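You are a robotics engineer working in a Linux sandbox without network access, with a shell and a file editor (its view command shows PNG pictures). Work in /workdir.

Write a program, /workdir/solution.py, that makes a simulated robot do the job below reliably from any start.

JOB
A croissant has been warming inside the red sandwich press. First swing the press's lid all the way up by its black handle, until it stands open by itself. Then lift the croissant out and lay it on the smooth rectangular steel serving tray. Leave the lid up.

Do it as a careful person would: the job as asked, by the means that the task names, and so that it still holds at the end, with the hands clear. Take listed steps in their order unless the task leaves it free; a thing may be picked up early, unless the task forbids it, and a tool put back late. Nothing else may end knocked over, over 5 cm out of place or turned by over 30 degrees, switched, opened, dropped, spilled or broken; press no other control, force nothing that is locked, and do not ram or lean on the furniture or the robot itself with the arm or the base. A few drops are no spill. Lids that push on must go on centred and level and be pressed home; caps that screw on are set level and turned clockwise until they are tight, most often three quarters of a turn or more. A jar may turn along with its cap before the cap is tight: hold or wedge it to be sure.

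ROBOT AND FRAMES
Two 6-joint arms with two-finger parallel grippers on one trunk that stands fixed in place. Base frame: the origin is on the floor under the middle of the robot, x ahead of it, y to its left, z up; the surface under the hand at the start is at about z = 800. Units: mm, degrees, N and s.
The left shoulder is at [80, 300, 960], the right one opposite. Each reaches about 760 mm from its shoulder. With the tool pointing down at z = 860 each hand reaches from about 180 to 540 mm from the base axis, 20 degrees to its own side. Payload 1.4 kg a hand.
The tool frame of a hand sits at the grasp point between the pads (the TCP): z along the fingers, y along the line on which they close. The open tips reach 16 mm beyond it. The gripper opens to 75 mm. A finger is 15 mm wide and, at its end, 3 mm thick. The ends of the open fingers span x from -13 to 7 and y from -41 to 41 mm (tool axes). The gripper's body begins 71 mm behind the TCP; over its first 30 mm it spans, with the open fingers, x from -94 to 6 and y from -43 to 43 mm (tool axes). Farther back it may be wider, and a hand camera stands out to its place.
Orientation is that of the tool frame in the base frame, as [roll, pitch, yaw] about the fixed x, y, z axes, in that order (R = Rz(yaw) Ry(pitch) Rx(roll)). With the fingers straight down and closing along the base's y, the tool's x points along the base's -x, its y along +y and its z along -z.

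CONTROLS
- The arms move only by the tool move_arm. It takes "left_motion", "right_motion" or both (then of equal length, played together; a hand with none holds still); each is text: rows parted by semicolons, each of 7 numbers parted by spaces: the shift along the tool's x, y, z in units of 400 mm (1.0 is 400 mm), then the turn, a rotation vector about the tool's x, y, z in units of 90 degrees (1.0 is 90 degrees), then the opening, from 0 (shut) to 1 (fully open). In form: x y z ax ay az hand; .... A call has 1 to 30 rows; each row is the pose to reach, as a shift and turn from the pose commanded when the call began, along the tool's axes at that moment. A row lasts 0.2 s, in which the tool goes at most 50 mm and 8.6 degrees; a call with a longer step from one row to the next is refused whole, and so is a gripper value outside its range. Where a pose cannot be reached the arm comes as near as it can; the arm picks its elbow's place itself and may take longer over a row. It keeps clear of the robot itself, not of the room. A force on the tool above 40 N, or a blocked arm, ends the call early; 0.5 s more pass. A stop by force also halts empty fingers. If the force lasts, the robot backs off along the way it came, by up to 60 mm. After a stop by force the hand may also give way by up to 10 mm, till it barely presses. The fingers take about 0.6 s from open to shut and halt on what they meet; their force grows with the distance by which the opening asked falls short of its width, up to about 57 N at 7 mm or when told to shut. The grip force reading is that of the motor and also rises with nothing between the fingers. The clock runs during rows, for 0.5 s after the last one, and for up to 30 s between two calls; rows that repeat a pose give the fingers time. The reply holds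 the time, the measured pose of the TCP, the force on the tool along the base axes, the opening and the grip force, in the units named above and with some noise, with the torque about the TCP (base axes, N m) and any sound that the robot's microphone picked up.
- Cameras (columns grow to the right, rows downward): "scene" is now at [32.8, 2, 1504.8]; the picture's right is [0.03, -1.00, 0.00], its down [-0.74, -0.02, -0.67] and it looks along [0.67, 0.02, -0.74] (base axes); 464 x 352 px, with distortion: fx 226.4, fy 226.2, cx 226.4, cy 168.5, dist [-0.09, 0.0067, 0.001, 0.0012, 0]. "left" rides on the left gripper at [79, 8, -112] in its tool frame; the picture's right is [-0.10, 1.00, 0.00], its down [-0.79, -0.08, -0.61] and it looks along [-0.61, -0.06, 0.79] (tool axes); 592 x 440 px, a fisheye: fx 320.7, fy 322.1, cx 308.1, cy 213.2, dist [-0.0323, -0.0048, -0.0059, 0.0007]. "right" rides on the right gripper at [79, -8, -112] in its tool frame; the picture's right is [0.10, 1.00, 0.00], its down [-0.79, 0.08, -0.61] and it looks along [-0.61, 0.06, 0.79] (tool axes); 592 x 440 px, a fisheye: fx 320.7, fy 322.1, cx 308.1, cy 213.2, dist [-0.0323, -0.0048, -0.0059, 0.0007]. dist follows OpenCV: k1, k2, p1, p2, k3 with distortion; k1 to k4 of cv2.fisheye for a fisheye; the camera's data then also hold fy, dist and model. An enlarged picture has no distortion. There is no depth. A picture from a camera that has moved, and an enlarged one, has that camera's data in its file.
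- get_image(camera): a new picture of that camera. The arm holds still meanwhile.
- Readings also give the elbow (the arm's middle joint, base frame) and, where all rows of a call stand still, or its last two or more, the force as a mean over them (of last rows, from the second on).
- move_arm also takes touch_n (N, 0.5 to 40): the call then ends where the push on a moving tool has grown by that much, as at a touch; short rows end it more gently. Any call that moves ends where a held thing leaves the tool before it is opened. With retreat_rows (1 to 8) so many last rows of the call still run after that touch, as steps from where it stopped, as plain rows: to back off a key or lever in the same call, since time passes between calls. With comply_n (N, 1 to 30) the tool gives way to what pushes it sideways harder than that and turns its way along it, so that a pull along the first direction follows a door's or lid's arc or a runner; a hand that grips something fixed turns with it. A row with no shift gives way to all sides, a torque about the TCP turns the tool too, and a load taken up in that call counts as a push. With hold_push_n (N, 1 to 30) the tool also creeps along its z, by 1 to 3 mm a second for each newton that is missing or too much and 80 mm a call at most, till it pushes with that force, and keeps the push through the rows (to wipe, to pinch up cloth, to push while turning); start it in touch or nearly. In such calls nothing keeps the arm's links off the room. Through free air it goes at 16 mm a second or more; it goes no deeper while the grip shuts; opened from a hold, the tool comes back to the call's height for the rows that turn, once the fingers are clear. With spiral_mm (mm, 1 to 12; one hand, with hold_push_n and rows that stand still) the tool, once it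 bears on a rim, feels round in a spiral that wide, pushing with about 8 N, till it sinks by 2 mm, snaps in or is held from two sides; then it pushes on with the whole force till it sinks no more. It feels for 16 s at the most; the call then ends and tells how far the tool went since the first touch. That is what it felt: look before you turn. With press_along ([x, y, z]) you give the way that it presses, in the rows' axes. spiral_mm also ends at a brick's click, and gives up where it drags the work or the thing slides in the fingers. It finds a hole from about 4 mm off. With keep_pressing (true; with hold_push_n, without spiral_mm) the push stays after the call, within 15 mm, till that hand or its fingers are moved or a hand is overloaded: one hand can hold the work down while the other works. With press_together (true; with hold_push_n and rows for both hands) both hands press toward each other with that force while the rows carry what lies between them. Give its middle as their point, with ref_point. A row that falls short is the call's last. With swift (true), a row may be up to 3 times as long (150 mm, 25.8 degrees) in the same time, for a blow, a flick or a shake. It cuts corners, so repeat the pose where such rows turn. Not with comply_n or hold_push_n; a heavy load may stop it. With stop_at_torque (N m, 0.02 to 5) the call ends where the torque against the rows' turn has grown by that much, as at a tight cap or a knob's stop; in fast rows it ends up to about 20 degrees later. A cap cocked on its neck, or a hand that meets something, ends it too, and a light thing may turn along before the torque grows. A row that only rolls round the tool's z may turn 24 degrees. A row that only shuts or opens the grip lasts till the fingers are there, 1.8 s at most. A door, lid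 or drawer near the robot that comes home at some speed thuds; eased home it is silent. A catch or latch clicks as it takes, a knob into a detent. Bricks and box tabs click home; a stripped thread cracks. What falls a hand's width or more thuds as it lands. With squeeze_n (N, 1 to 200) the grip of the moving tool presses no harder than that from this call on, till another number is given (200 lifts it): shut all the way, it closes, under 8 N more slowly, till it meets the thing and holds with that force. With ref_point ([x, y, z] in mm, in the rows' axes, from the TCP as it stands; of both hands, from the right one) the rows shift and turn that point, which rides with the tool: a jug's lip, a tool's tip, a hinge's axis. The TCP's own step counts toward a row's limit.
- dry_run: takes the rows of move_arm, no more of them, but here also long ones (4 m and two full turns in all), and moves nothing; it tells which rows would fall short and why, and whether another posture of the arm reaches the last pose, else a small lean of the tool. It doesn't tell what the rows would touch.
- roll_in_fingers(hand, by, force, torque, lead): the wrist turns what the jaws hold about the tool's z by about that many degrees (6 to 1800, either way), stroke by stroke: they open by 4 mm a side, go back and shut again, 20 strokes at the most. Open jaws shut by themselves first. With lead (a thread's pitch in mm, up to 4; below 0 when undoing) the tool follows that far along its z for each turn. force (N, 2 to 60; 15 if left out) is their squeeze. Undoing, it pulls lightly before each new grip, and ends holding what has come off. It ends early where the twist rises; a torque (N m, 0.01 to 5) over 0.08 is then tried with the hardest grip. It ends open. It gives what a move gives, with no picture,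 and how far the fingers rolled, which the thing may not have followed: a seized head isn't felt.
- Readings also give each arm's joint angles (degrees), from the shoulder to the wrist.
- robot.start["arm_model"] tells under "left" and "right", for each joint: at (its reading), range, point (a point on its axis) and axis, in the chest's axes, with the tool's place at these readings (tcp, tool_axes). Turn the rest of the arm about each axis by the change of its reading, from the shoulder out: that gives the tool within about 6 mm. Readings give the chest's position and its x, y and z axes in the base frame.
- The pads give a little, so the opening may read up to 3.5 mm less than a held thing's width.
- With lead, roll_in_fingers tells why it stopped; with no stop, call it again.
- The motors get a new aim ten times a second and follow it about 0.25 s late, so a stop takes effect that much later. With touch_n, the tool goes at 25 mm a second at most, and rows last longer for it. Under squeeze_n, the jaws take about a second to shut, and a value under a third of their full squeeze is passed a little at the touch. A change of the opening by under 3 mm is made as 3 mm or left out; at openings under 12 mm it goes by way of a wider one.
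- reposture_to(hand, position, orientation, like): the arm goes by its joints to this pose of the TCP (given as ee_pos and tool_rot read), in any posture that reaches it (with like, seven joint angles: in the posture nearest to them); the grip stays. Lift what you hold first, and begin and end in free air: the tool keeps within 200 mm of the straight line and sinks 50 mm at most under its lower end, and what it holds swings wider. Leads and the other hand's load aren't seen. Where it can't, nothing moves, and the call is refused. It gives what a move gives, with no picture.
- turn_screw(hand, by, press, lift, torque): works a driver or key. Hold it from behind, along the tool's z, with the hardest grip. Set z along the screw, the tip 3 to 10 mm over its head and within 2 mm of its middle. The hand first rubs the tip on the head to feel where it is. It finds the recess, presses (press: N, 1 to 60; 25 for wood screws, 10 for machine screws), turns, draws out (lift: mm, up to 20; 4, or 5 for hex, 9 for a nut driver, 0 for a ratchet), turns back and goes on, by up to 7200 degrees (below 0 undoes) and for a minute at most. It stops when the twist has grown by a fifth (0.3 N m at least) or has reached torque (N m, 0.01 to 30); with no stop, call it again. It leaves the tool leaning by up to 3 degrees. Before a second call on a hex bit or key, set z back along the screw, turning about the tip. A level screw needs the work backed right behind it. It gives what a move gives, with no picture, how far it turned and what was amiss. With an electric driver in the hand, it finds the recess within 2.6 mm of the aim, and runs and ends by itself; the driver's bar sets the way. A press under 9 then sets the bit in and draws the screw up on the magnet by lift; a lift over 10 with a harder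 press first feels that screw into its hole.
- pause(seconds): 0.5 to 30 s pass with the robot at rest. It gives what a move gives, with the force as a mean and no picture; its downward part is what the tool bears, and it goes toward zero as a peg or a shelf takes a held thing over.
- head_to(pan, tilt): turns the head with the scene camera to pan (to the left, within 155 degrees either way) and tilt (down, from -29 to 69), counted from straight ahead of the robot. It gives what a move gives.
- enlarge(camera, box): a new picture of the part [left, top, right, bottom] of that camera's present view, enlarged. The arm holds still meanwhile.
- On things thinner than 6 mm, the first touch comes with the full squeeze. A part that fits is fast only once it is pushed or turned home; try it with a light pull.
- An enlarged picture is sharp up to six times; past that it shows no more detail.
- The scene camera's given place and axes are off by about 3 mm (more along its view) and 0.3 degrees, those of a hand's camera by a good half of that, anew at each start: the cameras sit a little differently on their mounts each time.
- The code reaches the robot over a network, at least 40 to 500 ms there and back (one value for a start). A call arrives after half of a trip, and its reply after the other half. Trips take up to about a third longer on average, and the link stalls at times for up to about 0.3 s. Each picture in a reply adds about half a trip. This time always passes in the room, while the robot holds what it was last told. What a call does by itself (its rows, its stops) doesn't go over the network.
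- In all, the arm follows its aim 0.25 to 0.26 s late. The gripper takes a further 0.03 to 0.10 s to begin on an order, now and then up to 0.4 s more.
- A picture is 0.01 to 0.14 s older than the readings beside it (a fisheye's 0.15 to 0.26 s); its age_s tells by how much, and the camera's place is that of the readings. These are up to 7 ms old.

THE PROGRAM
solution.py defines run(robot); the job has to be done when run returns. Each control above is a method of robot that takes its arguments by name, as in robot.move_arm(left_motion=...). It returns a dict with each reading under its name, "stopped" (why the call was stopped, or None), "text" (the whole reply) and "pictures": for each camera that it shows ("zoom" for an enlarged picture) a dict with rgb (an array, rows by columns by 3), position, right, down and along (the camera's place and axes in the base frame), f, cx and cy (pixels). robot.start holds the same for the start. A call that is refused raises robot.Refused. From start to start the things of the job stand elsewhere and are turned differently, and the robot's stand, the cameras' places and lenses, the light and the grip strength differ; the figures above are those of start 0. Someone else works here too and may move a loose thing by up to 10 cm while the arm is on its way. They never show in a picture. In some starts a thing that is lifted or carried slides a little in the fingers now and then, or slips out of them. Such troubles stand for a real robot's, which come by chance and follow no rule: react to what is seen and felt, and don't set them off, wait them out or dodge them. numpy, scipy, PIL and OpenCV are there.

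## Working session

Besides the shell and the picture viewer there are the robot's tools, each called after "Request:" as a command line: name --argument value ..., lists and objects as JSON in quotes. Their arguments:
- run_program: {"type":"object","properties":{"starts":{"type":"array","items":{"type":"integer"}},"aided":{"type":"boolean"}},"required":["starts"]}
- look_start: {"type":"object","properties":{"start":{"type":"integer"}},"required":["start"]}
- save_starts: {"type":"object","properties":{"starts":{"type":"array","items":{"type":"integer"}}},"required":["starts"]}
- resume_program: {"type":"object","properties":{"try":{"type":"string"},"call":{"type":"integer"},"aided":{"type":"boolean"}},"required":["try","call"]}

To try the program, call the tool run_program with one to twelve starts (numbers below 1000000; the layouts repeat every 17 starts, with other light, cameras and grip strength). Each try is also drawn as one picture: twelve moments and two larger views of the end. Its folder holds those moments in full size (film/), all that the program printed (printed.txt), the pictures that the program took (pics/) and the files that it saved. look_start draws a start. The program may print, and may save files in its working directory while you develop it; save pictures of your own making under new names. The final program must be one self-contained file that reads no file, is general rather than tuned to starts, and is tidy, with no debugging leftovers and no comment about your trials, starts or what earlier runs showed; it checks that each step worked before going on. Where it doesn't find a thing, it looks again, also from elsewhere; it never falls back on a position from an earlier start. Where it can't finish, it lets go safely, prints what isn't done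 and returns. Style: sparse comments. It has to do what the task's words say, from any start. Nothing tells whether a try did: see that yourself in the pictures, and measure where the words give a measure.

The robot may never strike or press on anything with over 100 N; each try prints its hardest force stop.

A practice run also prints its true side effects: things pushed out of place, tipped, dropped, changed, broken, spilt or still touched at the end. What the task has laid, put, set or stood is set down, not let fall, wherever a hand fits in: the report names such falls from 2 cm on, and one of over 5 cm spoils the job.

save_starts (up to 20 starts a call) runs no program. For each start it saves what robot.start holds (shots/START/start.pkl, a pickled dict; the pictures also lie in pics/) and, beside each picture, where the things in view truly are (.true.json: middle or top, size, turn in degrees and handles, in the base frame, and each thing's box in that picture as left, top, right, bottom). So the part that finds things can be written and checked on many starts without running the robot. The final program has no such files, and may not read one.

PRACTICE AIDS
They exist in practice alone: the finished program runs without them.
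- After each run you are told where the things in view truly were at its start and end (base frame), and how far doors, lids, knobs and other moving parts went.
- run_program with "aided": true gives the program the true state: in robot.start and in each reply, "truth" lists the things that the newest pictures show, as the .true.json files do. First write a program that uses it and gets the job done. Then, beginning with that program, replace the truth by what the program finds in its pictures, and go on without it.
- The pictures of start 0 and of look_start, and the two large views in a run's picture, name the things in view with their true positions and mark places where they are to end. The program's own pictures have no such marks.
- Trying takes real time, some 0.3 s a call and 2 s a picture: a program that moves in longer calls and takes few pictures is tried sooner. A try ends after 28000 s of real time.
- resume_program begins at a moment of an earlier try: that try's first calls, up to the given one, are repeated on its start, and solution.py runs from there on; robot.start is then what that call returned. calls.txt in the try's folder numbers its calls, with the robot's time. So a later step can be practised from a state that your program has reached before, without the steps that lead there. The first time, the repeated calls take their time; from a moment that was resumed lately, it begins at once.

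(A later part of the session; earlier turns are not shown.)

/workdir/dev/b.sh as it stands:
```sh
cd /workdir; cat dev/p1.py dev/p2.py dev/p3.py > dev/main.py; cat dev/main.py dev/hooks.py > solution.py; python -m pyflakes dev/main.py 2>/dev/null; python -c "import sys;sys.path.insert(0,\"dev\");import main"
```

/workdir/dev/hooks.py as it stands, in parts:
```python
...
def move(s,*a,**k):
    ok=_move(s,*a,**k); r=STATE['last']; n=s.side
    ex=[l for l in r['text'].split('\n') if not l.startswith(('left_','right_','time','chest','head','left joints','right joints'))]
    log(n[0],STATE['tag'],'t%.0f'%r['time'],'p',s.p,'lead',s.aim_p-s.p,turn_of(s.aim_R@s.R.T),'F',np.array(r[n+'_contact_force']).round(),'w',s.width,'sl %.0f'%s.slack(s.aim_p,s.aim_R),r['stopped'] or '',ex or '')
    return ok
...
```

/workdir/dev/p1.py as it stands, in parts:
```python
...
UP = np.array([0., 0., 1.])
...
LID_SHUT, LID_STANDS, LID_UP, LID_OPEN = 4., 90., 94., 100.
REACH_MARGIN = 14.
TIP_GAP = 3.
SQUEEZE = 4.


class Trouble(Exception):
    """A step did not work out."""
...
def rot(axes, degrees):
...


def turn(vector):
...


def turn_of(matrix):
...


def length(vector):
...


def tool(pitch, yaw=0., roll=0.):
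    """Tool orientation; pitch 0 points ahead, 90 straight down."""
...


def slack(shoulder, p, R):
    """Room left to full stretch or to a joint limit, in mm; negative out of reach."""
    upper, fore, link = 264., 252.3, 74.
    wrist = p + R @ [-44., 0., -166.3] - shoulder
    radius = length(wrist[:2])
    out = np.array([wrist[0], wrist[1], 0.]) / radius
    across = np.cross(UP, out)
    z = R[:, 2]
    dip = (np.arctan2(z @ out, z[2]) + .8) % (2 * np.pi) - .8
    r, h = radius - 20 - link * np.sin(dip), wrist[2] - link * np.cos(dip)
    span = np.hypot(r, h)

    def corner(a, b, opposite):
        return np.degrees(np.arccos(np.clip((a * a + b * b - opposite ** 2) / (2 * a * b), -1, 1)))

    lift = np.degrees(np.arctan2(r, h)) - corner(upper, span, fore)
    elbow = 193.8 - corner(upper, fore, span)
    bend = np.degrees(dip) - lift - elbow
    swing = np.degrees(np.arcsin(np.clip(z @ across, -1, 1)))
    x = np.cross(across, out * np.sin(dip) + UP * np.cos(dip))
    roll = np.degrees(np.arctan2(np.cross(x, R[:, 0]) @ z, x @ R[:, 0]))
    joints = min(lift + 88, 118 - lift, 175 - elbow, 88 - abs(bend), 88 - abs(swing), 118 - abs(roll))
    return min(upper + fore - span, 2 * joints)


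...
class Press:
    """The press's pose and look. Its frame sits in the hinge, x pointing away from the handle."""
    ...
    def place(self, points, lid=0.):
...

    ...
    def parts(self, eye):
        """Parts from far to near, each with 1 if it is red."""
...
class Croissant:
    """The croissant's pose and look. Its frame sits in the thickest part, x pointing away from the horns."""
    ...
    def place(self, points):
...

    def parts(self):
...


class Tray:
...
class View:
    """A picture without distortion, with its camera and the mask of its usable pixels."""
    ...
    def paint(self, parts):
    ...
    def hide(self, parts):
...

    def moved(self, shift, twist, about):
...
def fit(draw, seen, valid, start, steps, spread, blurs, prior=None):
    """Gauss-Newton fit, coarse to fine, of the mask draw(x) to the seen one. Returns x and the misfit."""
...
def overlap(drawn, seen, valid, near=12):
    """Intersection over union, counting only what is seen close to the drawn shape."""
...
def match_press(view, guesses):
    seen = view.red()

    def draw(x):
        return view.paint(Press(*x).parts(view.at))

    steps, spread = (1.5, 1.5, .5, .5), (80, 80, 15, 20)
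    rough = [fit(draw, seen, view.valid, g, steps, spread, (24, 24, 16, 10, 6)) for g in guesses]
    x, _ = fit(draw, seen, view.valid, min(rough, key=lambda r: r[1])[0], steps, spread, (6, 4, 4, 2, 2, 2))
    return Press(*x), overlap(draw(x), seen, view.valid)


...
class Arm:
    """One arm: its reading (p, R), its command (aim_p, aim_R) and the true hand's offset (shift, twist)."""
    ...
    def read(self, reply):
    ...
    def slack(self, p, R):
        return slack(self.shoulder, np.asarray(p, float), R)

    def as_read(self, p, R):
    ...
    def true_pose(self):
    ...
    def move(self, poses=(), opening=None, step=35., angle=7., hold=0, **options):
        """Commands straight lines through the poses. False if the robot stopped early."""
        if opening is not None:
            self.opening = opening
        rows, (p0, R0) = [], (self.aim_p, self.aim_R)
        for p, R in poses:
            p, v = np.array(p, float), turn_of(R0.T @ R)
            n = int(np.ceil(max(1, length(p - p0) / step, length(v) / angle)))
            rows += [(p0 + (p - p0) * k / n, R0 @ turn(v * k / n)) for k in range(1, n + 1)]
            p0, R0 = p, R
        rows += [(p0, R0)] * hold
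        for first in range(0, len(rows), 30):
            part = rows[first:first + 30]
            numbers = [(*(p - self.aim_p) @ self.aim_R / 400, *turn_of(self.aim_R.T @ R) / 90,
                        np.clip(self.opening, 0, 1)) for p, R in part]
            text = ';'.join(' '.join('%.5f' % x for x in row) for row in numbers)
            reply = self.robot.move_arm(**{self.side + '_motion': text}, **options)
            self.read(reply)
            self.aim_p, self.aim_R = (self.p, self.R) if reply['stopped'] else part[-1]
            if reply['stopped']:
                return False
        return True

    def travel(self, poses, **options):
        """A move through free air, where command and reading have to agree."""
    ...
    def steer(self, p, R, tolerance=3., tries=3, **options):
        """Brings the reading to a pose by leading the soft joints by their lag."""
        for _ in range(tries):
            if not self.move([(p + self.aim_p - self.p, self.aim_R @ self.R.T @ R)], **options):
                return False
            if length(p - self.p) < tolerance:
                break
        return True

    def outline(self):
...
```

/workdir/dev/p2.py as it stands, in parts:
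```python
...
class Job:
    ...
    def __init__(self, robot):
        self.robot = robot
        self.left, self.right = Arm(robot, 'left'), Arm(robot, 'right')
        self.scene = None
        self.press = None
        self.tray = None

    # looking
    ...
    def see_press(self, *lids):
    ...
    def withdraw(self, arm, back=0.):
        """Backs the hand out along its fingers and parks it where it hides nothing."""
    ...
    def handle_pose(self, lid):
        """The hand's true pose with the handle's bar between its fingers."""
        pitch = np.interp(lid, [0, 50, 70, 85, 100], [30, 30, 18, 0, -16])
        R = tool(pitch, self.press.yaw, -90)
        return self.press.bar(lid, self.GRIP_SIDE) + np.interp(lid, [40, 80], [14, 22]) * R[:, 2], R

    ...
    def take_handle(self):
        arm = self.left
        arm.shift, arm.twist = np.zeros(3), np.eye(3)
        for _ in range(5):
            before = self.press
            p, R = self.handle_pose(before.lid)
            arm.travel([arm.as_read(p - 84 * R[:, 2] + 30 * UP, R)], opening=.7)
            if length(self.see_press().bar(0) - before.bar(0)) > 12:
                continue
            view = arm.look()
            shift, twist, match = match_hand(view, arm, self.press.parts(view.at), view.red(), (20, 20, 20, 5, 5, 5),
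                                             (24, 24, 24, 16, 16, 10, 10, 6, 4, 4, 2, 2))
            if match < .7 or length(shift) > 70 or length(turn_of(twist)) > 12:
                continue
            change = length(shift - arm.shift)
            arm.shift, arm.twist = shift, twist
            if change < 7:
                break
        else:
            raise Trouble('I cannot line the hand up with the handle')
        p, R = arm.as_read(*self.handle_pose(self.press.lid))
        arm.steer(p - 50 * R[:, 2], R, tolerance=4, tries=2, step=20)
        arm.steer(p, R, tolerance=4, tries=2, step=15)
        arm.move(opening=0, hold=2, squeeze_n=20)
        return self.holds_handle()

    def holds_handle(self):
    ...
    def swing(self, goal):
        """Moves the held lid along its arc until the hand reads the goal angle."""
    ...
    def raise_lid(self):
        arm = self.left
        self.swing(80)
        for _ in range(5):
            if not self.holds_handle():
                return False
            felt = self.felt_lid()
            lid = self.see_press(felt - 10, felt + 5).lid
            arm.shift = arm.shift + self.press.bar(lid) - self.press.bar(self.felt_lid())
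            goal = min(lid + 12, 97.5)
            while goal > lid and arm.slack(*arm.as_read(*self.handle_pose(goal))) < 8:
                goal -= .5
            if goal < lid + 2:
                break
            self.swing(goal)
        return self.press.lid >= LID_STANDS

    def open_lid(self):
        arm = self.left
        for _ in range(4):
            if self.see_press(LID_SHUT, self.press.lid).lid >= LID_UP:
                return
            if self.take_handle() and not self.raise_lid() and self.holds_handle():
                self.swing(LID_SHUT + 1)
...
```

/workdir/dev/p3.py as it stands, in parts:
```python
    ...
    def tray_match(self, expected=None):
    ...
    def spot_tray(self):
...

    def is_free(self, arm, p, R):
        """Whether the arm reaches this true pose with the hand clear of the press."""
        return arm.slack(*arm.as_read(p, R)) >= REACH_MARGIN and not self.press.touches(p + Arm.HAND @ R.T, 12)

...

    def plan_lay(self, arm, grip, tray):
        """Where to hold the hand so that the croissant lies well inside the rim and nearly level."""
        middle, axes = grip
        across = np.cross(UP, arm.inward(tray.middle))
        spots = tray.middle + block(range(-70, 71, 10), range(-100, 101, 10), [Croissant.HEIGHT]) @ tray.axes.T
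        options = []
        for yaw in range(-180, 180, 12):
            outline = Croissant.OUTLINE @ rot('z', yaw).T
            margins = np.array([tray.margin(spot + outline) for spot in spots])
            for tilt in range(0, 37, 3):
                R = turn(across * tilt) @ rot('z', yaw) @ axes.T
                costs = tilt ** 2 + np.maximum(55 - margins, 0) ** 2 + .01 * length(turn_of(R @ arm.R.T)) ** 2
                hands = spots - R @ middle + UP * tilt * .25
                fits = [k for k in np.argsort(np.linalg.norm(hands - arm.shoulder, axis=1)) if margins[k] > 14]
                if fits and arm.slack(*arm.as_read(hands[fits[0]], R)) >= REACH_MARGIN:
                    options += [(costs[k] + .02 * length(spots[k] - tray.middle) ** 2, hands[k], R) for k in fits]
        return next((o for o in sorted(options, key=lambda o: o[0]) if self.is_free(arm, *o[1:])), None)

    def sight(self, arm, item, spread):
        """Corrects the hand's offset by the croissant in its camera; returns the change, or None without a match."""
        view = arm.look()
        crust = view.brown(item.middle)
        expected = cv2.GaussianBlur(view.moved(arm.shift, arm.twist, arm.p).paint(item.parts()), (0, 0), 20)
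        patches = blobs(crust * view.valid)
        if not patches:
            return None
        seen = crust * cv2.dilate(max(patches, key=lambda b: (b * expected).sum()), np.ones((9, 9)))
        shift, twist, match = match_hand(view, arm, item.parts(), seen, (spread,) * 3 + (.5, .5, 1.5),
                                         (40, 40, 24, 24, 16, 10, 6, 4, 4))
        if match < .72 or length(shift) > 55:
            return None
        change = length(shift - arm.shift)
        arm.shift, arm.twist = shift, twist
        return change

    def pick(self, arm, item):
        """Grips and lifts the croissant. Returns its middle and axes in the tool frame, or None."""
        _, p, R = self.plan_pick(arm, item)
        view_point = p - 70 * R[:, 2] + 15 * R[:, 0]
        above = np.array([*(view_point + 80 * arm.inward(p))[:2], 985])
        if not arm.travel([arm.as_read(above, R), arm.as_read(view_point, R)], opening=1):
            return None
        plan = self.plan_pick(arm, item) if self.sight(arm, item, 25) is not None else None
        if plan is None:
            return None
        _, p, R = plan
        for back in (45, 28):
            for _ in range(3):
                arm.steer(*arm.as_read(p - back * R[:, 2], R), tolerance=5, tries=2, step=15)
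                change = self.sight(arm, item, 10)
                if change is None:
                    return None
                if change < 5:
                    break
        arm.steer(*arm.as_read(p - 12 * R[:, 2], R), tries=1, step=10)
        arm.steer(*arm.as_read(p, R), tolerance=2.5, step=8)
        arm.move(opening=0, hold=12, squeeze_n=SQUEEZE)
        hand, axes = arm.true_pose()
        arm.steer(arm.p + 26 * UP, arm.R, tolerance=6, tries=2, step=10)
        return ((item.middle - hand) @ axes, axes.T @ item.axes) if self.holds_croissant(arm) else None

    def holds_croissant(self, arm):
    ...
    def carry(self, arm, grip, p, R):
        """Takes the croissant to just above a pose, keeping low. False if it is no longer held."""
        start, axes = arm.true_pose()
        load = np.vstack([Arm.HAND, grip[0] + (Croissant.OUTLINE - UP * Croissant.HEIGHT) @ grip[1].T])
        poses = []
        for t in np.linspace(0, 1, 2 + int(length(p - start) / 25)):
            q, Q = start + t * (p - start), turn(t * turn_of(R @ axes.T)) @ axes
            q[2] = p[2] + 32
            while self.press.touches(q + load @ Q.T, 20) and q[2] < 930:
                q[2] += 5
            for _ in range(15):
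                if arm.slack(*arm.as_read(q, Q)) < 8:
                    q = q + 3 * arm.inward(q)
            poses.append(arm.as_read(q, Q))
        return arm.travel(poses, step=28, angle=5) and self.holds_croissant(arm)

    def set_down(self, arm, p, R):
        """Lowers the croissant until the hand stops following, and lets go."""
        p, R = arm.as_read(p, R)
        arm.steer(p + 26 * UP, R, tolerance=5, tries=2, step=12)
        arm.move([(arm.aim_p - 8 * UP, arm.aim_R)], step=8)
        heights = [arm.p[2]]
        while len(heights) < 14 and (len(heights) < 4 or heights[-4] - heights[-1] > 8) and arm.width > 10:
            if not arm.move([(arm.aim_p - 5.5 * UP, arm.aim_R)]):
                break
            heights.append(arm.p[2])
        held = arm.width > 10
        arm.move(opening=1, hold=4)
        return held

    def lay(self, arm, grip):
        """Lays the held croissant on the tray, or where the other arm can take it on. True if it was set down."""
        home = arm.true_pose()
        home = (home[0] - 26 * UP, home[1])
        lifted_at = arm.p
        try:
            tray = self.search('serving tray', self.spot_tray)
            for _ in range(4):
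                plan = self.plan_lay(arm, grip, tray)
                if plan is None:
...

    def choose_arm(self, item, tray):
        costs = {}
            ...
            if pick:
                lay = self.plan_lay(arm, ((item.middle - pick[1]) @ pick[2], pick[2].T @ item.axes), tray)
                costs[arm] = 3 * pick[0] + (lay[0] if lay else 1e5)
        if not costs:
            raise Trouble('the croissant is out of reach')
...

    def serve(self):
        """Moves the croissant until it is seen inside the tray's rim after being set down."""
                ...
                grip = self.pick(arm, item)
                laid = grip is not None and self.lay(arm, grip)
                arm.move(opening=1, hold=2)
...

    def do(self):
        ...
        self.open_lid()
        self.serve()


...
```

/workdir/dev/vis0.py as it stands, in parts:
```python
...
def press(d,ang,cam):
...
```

```bash
cd /workdir; python - <<'E'
def sub(s,a,b):
    assert s.count(a)==1,(s.count(a),a); return s.replace(a,b)
s=open('dev/p1.py').read()
s=sub(s,'''def slack(shoulder, p, R):
    """Room left to full stretch or to a joint limit, in mm; negative out of reach."""''','''def posture(shoulder, p, R):
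    """Room left to full stretch or to a joint limit (mm; negative out of reach), and the wrist's roll."""''')
s=sub(s,"    return min(upper + fore - span, 2 * joints)","    return min(upper + fore - span, 2 * joints), roll")
s=sub(s,'''        return slack(self.shoulder, np.asarray(p, float), R)
''','''        return posture(self.shoulder, p, R)[0]

    def roll(self, p, R):
        return posture(self.shoulder, p, R)[1]

    def line(self, a, b, step, angle):
        """Poses from a (left out) to b along a straight line, with the wrist's roll kept within its range."""
        (p0, R0), (p1, R1) = a, (np.array(b[0], float), b[1])
        roll0, roll1 = self.roll(p0, R0), self.roll(p1, R1)
        base = R0 @ rot('z', -roll0)
        v = turn_of(base.T @ R1 @ rot('z', -roll1))
        n = int(np.ceil(max(1, length(p1 - p0) / step, (length(v) + abs(roll1 - roll0)) / angle)))
        return [(p0 + t * (p1 - p0), base @ turn(t * v) @ rot('z', roll0 + t * (roll1 - roll0)))
                for t in np.arange(1, n + 1) / n]
''')
a=s.index("        rows, (p0, R0) = [], (self.aim_p"); b=s.index("        for first in range(0, len(rows), 30)")
s=s[:a]+'''        rows = [(self.aim_p, self.aim_R)]
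        for pose in poses:
            rows += self.line(rows[-1], pose, step, angle)
        rows = rows[1:] + rows[-1:] * hold
'''+s[b:]
s=sub(s,'''            self.aim_p, self.aim_R = (self.p, self.R) if reply['stopped'] else part[-1]
            if reply['stopped']:
                return False
''','''            if reply['stopped'] or 'out of reach' in reply['text']:
                self.aim_p, self.aim_R = self.p, self.R
                return False
            self.aim_p, self.aim_R = part[-1]
''')
s=sub(s,'''            if not self.move([(p + self.aim_p - self.p, self.aim_R @ self.R.T @ R)], **options):
''','''            share = 1 if length(p - self.p) < 14 else .5
            lead = turn(share * turn_of(self.aim_R @ self.R.T))
            if not self.move([(p + share * (self.aim_p - self.p), lead @ R)], **options):
''')
s=sub(s,'''        return view.paint(Press(*x).parts(view.at))

    steps, spread = (1.5, 1.5, .5, .5), (80, 80, 15, 20)
    rough = [fit(draw, seen, view.valid, g, steps, spread, (24, 24, 16, 10, 6)) for g in guesses]
''','''        return view.moved(x[4] * UP, np.eye(3), view.at).paint(Press(*x[:4]).parts(view.at))

    steps, spread = (1.5, 1.5, .5, .5, 2), (80, 80, 15, 20, 3)
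    rough = [fit(draw, seen, view.valid, (*g, 0), steps, spread, (24, 24, 16, 10, 6)) for g in guesses]
''')
s=sub(s,"    return Press(*x), overlap(","    return Press(*x[:4]), overlap(")
s=sub(s,"TIP_GAP = 3.","TIP_GAP = 5.")
open('dev/p1.py','w').write(s)

s=open('dev/p2.py').read()
s=sub(s,"        self.press = None\n        self.tray = None\n","        self.press = None\n        self.handle_roll = -90.\n")
s=sub(s,"R = tool(pitch, self.press.yaw, -90)","R = tool(pitch, self.press.yaw, self.handle_roll)")
s=sub(s,"[30, 30, 18, 0, -16]","[33, 30, 18, 0, -16]")
s=sub(s,'''        arm.shift, arm.twist = np.zeros(3), np.eye(3)
        for _ in range(5):
''','''        arm.shift, arm.twist = np.zeros(3), np.eye(3)
        room = {}
        for self.handle_roll in (-90., 90.):
            p, R = self.handle_pose(self.press.lid)
            room[self.handle_roll] = min(arm.slack(p - 84 * R[:, 2] + 30 * UP, R), arm.slack(p - 50 * R[:, 2], R),
                                         arm.slack(*self.handle_pose(LID_STANDS)) + 8)
        self.handle_roll = max(room, key=room.get)
        for _ in range(5):
''')
s=sub(s,'''            raise Trouble('I cannot line the hand up with the handle')
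''','''            return False
''')
s=sub(s,'''        arm.steer(p - 50 * R[:, 2], R, tolerance=4, tries=2, step=20)
        arm.steer(p, R, tolerance=4, tries=2, step=15)
        arm.move(opening=0, hold=2, squeeze_n=20)
''','''        if not all(arm.steer(p - back * R[:, 2], R, tolerance=4, tries=2, step=15) for back in (50, 0)):
            return False
        arm.move(opening=0, hold=2, squeeze_n=20)
''')
s=sub(s,'''            if not self.holds_handle():
                return False
            felt =''','''            if not self.holds_handle():
                break
            felt =''')
s=sub(s,'''            self.swing(goal)
        return self.press.lid >= LID_STANDS
''','''            self.swing(goal)

    def release_handle(self):
        """A lid that would not stand is lowered first."""
        if self.holds_handle() and self.press.lid < LID_STANDS:
            self.swing(LID_SHUT + 1)
        self.left.move(opening=.65, hold=4)
        self.withdraw(self.left, 85)
''')
s=sub(s,'''        arm = self.left
        for _ in range(4):
            if self.see_press(LID_SHUT, self.press.lid).lid >= LID_UP:
                return
            if self.take_handle() and not self.raise_lid() and self.holds_handle():
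                self.swing(LID_SHUT + 1)
            arm.move(opening=.65, hold=4)
            self.withdraw(arm, 85)
        if self.see_press(LID_SHUT, LID_OPEN).lid < LID_UP:
            raise Trouble('the lid does not stay open')
''','''        attempts = 0
        while self.see_press(LID_SHUT, LID_OPEN).lid < LID_UP:
            attempts += 1
            if attempts > 4:
                raise Trouble('I cannot get the lid to stand open')
            try:
                if self.take_handle():
                    self.raise_lid()
            finally:
                self.release_handle()
''')
open('dev/p2.py','w').write(s)

s=open('dev/p3.py').read()
s=sub(s,'''    def is_free(''','''    def recheck_tray(self, tray):
        """The same tray if it has stayed, a new one if it has moved, None if that is unclear."""
        now, match = self.tray_match(tray)
        return tray if length(now.middle - tray.middle) < 18 else now if match > .45 else None

    def is_free(''')
s=sub(s,"costs = tilt ** 2 + np.maximum(55 - margins, 0) ** 2 + .01 * length(turn_of(R @ arm.R.T)) ** 2","""rolling = arm.roll(tray.middle, R) - roll
                costs = tilt ** 2 + np.maximum(55 - margins, 0) ** 2 + .008 * rolling ** 2""")
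s=sub(s,"def plan_lay(self, arm, grip, tray):","def plan_lay(self, arm, grip, roll, tray):")
s=sub(s,"def sight(self, arm, item, spread):","def sight(self, arm, item, spread, yaw_spread):")
s=sub(s,"(spread,) * 3 + (.5, .5, 1.5)","(spread, spread, spread, .5, .5, yaw_spread)")
s=sub(s,"if match < .72 or length(shift) > 55:","if match < .72 or length(shift) > 55 or length(turn_of(twist)) > 16:")
s=sub(s,"self.sight(arm, item, 25)","self.sight(arm, item, 25, 5)")
s=sub(s,"self.sight(arm, item, 10)","self.sight(arm, item, 10, 1.5)")
s=sub(s,'''        arm.steer(*arm.as_read(p - 12 * R[:, 2], R), tries=1, step=10)
        arm.steer(*arm.as_read(p, R), tolerance=2.5, step=8)
''','''        arm.steer(*arm.as_read(p - 11 * R[:, 2], R), tolerance=5, tries=2, step=10)
        arm.steer(*arm.as_read(p, R), tries=2, step=8)
''')
s=sub(s,'''        arm.steer(arm.p + 26 * UP, arm.R, tolerance=6, tries=2, step=10)
''','''        arm.steer(arm.p + LIFT * UP, arm.R, tolerance=6, tries=2, step=10)
        # A large sideways offset may be the croissant's own, so only a usual amount is kept.
        arm.shift[:2] *= 15 / max(15, length(arm.shift[:2]))
''')
a=s.index("        start, axes = arm.true_pose()\n        load"); b=s.index("            q[2] = p[2] + 32")
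s=s[:a]+'''        load = np.vstack([Arm.HAND, grip[0] + (Croissant.OUTLINE - UP * Croissant.HEIGHT) @ grip[1].T])
        poses = []
        for q, Q in arm.line(arm.true_pose(), (p, R), 25, 12):
'''+s[b:]
s=sub(s,'''        held = arm.width > 10
        arm.move(opening=1, hold=4)
''','''        held = arm.width > 10
        arm.move([(arm.aim_p + 9 * UP, arm.aim_R)])
        arm.move(opening=1, hold=4)
''')
a=s.index("    def lay("); b=s.index("    def choose_arm")
s=s[:a]+'''    def lay(self, arm, grip, tray):
        """Lays the held croissant on the tray, or else within the other arm's reach, or else back where it was."""
        p, R = arm.true_pose()
        home = (p - LIFT * UP, R)
        try:
            tray = self.recheck_tray(tray) or tray
            for _ in range(4):
                roll = arm.roll(arm.p, arm.R)
                plan = self.plan_lay(arm, grip, roll, tray)
                relay = not plan and Tray(self.press.place([-335, -60, 0])[:2], self.press.yaw)
                plan = plan or self.plan_lay(arm, grip, roll, relay)
                arrived = plan and self.carry(arm, grip, *plan[1:])
                if not plan or not self.holds_croissant(arm):
                    break
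                if arrived:
                    now = tray if relay else self.recheck_tray(tray)
                    if now is tray:
                        return self.set_down(arm, *plan[1:])
                    if now is None:
                        self.carry(arm, grip, *home)
                        now = self.spot_tray()
                    if now is None:
                        break
                    tray = now
            return False
        finally:
            if arm.opening < 1 and arm.width > 10:
                self.carry(arm, grip, *home)
                self.set_down(arm, *home)

'''+s[b:]
s=sub(s,'''keeping low. False if it is no longer held."""''','''keeping low. False if the arm stopped on the way."""''')
s=sub(s,"return arm.travel(poses, step=28, angle=5) and self.holds_croissant(arm)","return arm.travel(poses, step=28, angle=6.5)")
s=sub(s,'''                lay = self.plan_lay(arm, ((item.middle - pick[1]) @ pick[2], pick[2].T @ item.axes), tray)
                costs[arm] = 3 * pick[0] + (lay[0] if lay else 1e5)
''','''                cost, p, R = pick
                lay = self.plan_lay(arm, ((item.middle - p) @ R, R.T @ item.axes), arm.roll(p, R), tray)
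                costs[arm] = 4 * cost + (lay[0] if lay else 1e5)
''')
s=sub(s,"self.lay(arm, grip)","self.lay(arm, grip, tray)")
s=sub(s,"        self.see_press()\n        self.open_lid()\n        self.serve()","        self.serve()")
open('dev/p3.py','w').write(s)
s=open('dev/p1.py').read()
s=sub(s,"SQUEEZE = 4.\n","LIFT = 26.\nSQUEEZE = 4.\n")
open('dev/p1.py','w').write(s)
s=open('dev/hooks.py').read()
s=s.replace("ex or '')","[e[-75:] for e in ex] or '')")
open('dev/hooks.py','w').write(s)
E
sh dev/b.sh; cat > dev/t3.py <<'E'
import sys; sys.path.insert(0,'/workdir/dev')
from main import *
import pickle,glob
np.set_printoptions(precision=1,suppress=True,linewidth=200)
class FR:
    def __init__(s,st): s.start=st
for f in sorted(glob.glob('/workdir/runs/00[79]*/rec.pkl')):
    out=[]
    for tag,r,h in pickle.load(open(f,'rb')):
        t={t['name']:t for t in r.get('truth',[])}.get('sandwich press plate')
        if 'track_press' in tag and t and t['now']>50:
            v=View(r['pictures']['zoom'])
            for side in('left','right'): v.hide(Arm(FR(h),side).outline())
            p=t['pivot']; P,q=match_press(v,[(p[0]+5,p[1]-5,0,t['now']-8)]); out.append('%.1f(%.2f)'%(P.lid-t['now'],q))
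    print(f.split('/')[-2],*out)
E
python dev/t3.py
```

```text
007_start10 1.2(0.76) -0.1(0.77) -0.2(0.79) -1.0(0.77) 0.4(0.82)
007_start2 1.6(0.82) -0.1(0.85) 0.1(0.85) 0.5(0.84) 0.2(0.84)
009_start21 2.1(0.80) -0.1(0.83) -0.7(0.83) 0.6(0.80) 0.9(0.81) 0.8(0.81)
009_start27 1.3(0.81) -1.3(0.81) -1.8(0.81) -0.4(0.83) -0.1(0.84) -0.1(0.80)
009_start5 1.2(0.76) -0.6(0.80) -0.8(0.81) 0.4(0.85) 0.5(0.85) 0.3(0.78)
```

Request:
run_program --starts '[5,27,24,25]' --aided true

```text
start 5: the program ran to its end; ended at 103 s after 76 calls; force stops 0; side effects: none; picture: runs/010_start5/film.png
truly, at the start (base frame, mm): sandwich press plate middle [545.0, 90.0, 903.0], turned to 4.3 degrees (shut 0.0, open 100.0); serving tray middle [442.0, -222.0, 807.0], turned -99.0 degrees; ham and cheese sandwich middle [340.0, 330.0, 815.0]; syrup bottle middle [470.0, -470.0, 920.0], turned -180.0 degrees; sandwich press switch middle [429.0, -20.0, 828.0], turned to -7.0 degrees (shut -7.0, open 7.0); sandwich press middle [566.0, 90.0, 834.0], turned -90.0 degrees; cream key middle [565.0, 465.0, 1085.0], slid to -0.0 (shut 0.0, open 4.0); power switch of the cream whipper middle [559.0, 595.0, 1000.0], turned to 90.0 degrees (shut 0.0, open 90.0); highball middle [742.0, -370.0, 1145.0], turned -105.0 degrees
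truly, at the end (base frame, mm): sandwich press plate middle [729.0, 90.0, 1006.0], turned to 100.0 degrees (shut 0.0, open 100.0); wholemeal croissant middle [407.0, -214.0, 819.0]; serving tray middle [442.0, -222.0, 807.0], turned -99.0 degrees; ham and cheese sandwich middle [340.0, 330.0, 815.0]; syrup bottle middle [470.0, -470.0, 920.0], turned -180.0 degrees; cream key middle [565.0, 465.0, 1085.0], slid to -0.0 (shut 0.0, open 4.0); power switch of the cream whipper middle [559.0, 595.0, 1000.0], turned to 90.0 degrees (shut 0.0, open 90.0)
truly, parts that move: sandwich press plate turns from 0 (shut) to 100 (open) degrees: 4.3 at the start, 4 to 100 on the way, 100 at the end; sandwich press switch turns from -7 (shut) to 7 (open) degrees: -7 at the start, -7 to -7 on the way, -7 at the end; cream key slides from 0 (shut) to 4 (open) mm: -0 at the start, -0 to -0 on the way, -0 at the end; power switch of the cream whipper turns from 0 (shut) to 90 (open) degrees: 90 at the start, 90 to 90 on the way, 90 at the end; cream well lid turns from 0 (shut) to 88 (open) degrees: -0 at the start, -0 to -0 on the way, -0 at the end
Done: the lid stands open and the croissant lies on the tray.

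start 27: the program ran to its end; ended at 108 s after 74 calls; force stops 0; side effects: none; picture: runs/010_start27/film.png
truly, at the start (base frame, mm): sandwich press plate middle [545.0, 190.0, 903.0], turned to 4.3 degrees (shut 0.0, open 100.0); wholemeal croissant middle [517.0, 190.0, 869.0]; serving tray middle [539.0, -169.0, 807.0], turned -68.0 degrees; ham and cheese sandwich middle [340.0, 430.0, 815.0]; syrup bottle middle [470.0, -370.0, 920.0], turned -180.0 degrees; sandwich press switch middle [429.0, 80.0, 828.0], turned to -7.0 degrees (shut -7.0, open 7.0); sandwich press middle [566.0, 190.0, 834.0], turned -90.0 degrees; cream key middle [565.0, 565.0, 1085.0], slid to -0.0 (shut 0.0, open 4.0)
truly, at the end (base frame, mm): sandwich press plate middle [729.0, 190.0, 1006.0], turned to 100.0 degrees (shut 0.0, open 100.0); wholemeal croissant middle [547.0, -120.0, 819.0]; serving tray middle [533.0, -161.0, 807.0], turned -70.0 degrees; ham and cheese sandwich middle [340.0, 430.0, 815.0]; syrup bottle middle [470.0, -370.0, 920.0], turned -180.0 degrees; sandwich press switch middle [429.0, 80.0, 828.0], turned to -7.0 degrees (shut -7.0, open 7.0); sandwich press middle [566.0, 190.0, 834.0], turned -90.0 degrees; cream key middle [565.0, 565.0, 1085.0], slid to -0.0 (shut 0.0, open 4.0)
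truly, parts that move: sandwich press plate turns from 0 (shut) to 100 (open) degrees: 4.3 at the start, 3.9 to 100 on the way, 100 at the end; sandwich press switch turns from -7 (shut) to 7 (open) degrees: -7 at the start, -7 to -7 on the way, -7 at the end; cream key slides from 0 (shut) to 4 (open) mm: -0 at the start, -0 to -0 on the way, -0 at the end; cream well lid turns from 0 (shut) to 88 (open) degrees: -0 at the start, -0 to -0 on the way, -0 at the end
Done: the lid stands open and the croissant lies on the tray.

start 24: the program ran to its end; ended at 93 s after 70 calls; force stops 0; side effects: none; picture: runs/010_start24/film.png
truly, at the start (base frame, mm): sandwich press plate middle [595.0, 140.0, 903.0], turned to 4.3 degrees (shut 0.0, open 100.0); wholemeal croissant middle [567.0, 140.0, 869.0]; serving tray middle [405.0, -181.0, 807.0], turned 1.0 degrees; ham and cheese sandwich middle [390.0, 380.0, 815.0]; syrup bottle middle [520.0, -420.0, 920.0], turned -180.0 degrees; sandwich press switch middle [479.0, 30.0, 828.0], turned to -7.0 degrees (shut -7.0, open 7.0); sandwich press middle [616.0, 140.0, 834.0], turned -90.0 degrees; cream key middle [615.0, 515.0, 1085.0], slid to -0.0 (shut 0.0, open 4.0)
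truly, at the end (base frame, mm): sandwich press plate middle [780.0, 139.0, 1006.0], turned to 100.0 degrees (shut 0.0, open 100.0); wholemeal croissant middle [417.0, -164.0, 820.0]; serving tray middle [402.0, -180.0, 807.0], turned 1.0 degrees; ham and cheese sandwich middle [390.0, 380.0, 815.0]; syrup bottle middle [520.0, -420.0, 920.0], turned -180.0 degrees; cream key middle [615.0, 515.0, 1085.0], slid to -0.0 (shut 0.0, open 4.0); sandwich press switch middle [479.0, 32.0, 828.0], turned to -7.0 degrees (shut -7.0, open 7.0)
truly, parts that move: sandwich press plate turns from 0 (shut) to 100 (open) degrees: 4.3 at the start, 4.3 to 100 on the way, 100 at the end; sandwich press switch turns from -7 (shut) to 7 (open) degrees: -7 at the start, -7 to -7 on the way, -7 at the end; cream key slides from 0 (shut) to 4 (open) mm: -0 at the start, -0 to -0 on the way, -0 at the end; cream well lid turns from 0 (shut) to 88 (open) degrees: -0 at the start, -0 to -0 on the way, -0 at the end
Done: the lid stands open and the croissant lies on the tray.

start 25: the program ran to its end; ended at 98 s after 75 calls; force stops 0; side effects: none; picture: runs/010_start25/film.png
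truly, at the start (base frame, mm): sandwich press plate middle [545.0, 190.0, 903.0], turned to 4.3 degrees (shut 0.0, open 100.0); wholemeal croissant middle [517.0, 190.0, 869.0]; serving tray middle [557.0, -123.0, 807.0], turned 177.0 degrees; ham and cheese sandwich middle [340.0, 430.0, 815.0]; syrup bottle middle [470.0, -370.0, 920.0], turned -180.0 degrees; sandwich press switch middle [429.0, 80.0, 828.0], turned to -7.0 degrees (shut -7.0, open 7.0); sandwich press middle [566.0, 190.0, 834.0], turned -90.0 degrees; cream key middle [565.0, 565.0, 1085.0], slid to -0.0 (shut 0.0, open 4.0)
truly, at the end (base frame, mm): sandwich press plate middle [729.0, 190.0, 1006.0], turned to 100.0 degrees (shut 0.0, open 100.0); wholemeal croissant middle [561.0, -113.0, 820.0]; serving tray middle [554.0, -123.0, 807.0], turned 177.0 degrees; ham and cheese sandwich middle [340.0, 430.0, 815.0]; syrup bottle middle [470.0, -370.0, 920.0], turned -180.0 degrees; sandwich press switch middle [429.0, 80.0, 828.0], turned to -7.0 degrees (shut -7.0, open 7.0); sandwich press middle [566.0, 190.0, 834.0], turned -90.0 degrees; cream key middle [565.0, 565.0, 1085.0], slid to -0.0 (shut 0.0, open 4.0)
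truly, parts that move: sandwich press plate turns from 0 (shut) to 100 (open) degrees: 4.3 at the start, 4.3 to 100 on the way, 100 at the end; sandwich press switch turns from -7 (shut) to 7 (open) degrees: -7 at the start, -7 to -7 on the way, -7 at the end; cream key slides from 0 (shut) to 4 (open) mm: -0 at the start, -0 to -0 on the way, -0 at the end; cream well lid turns from 0 (shut) to 88 (open) degrees: -0 at the start, -0 to -0 on the way, -0 at the end
Done: the lid stands open and the croissant lies on the tray.
```

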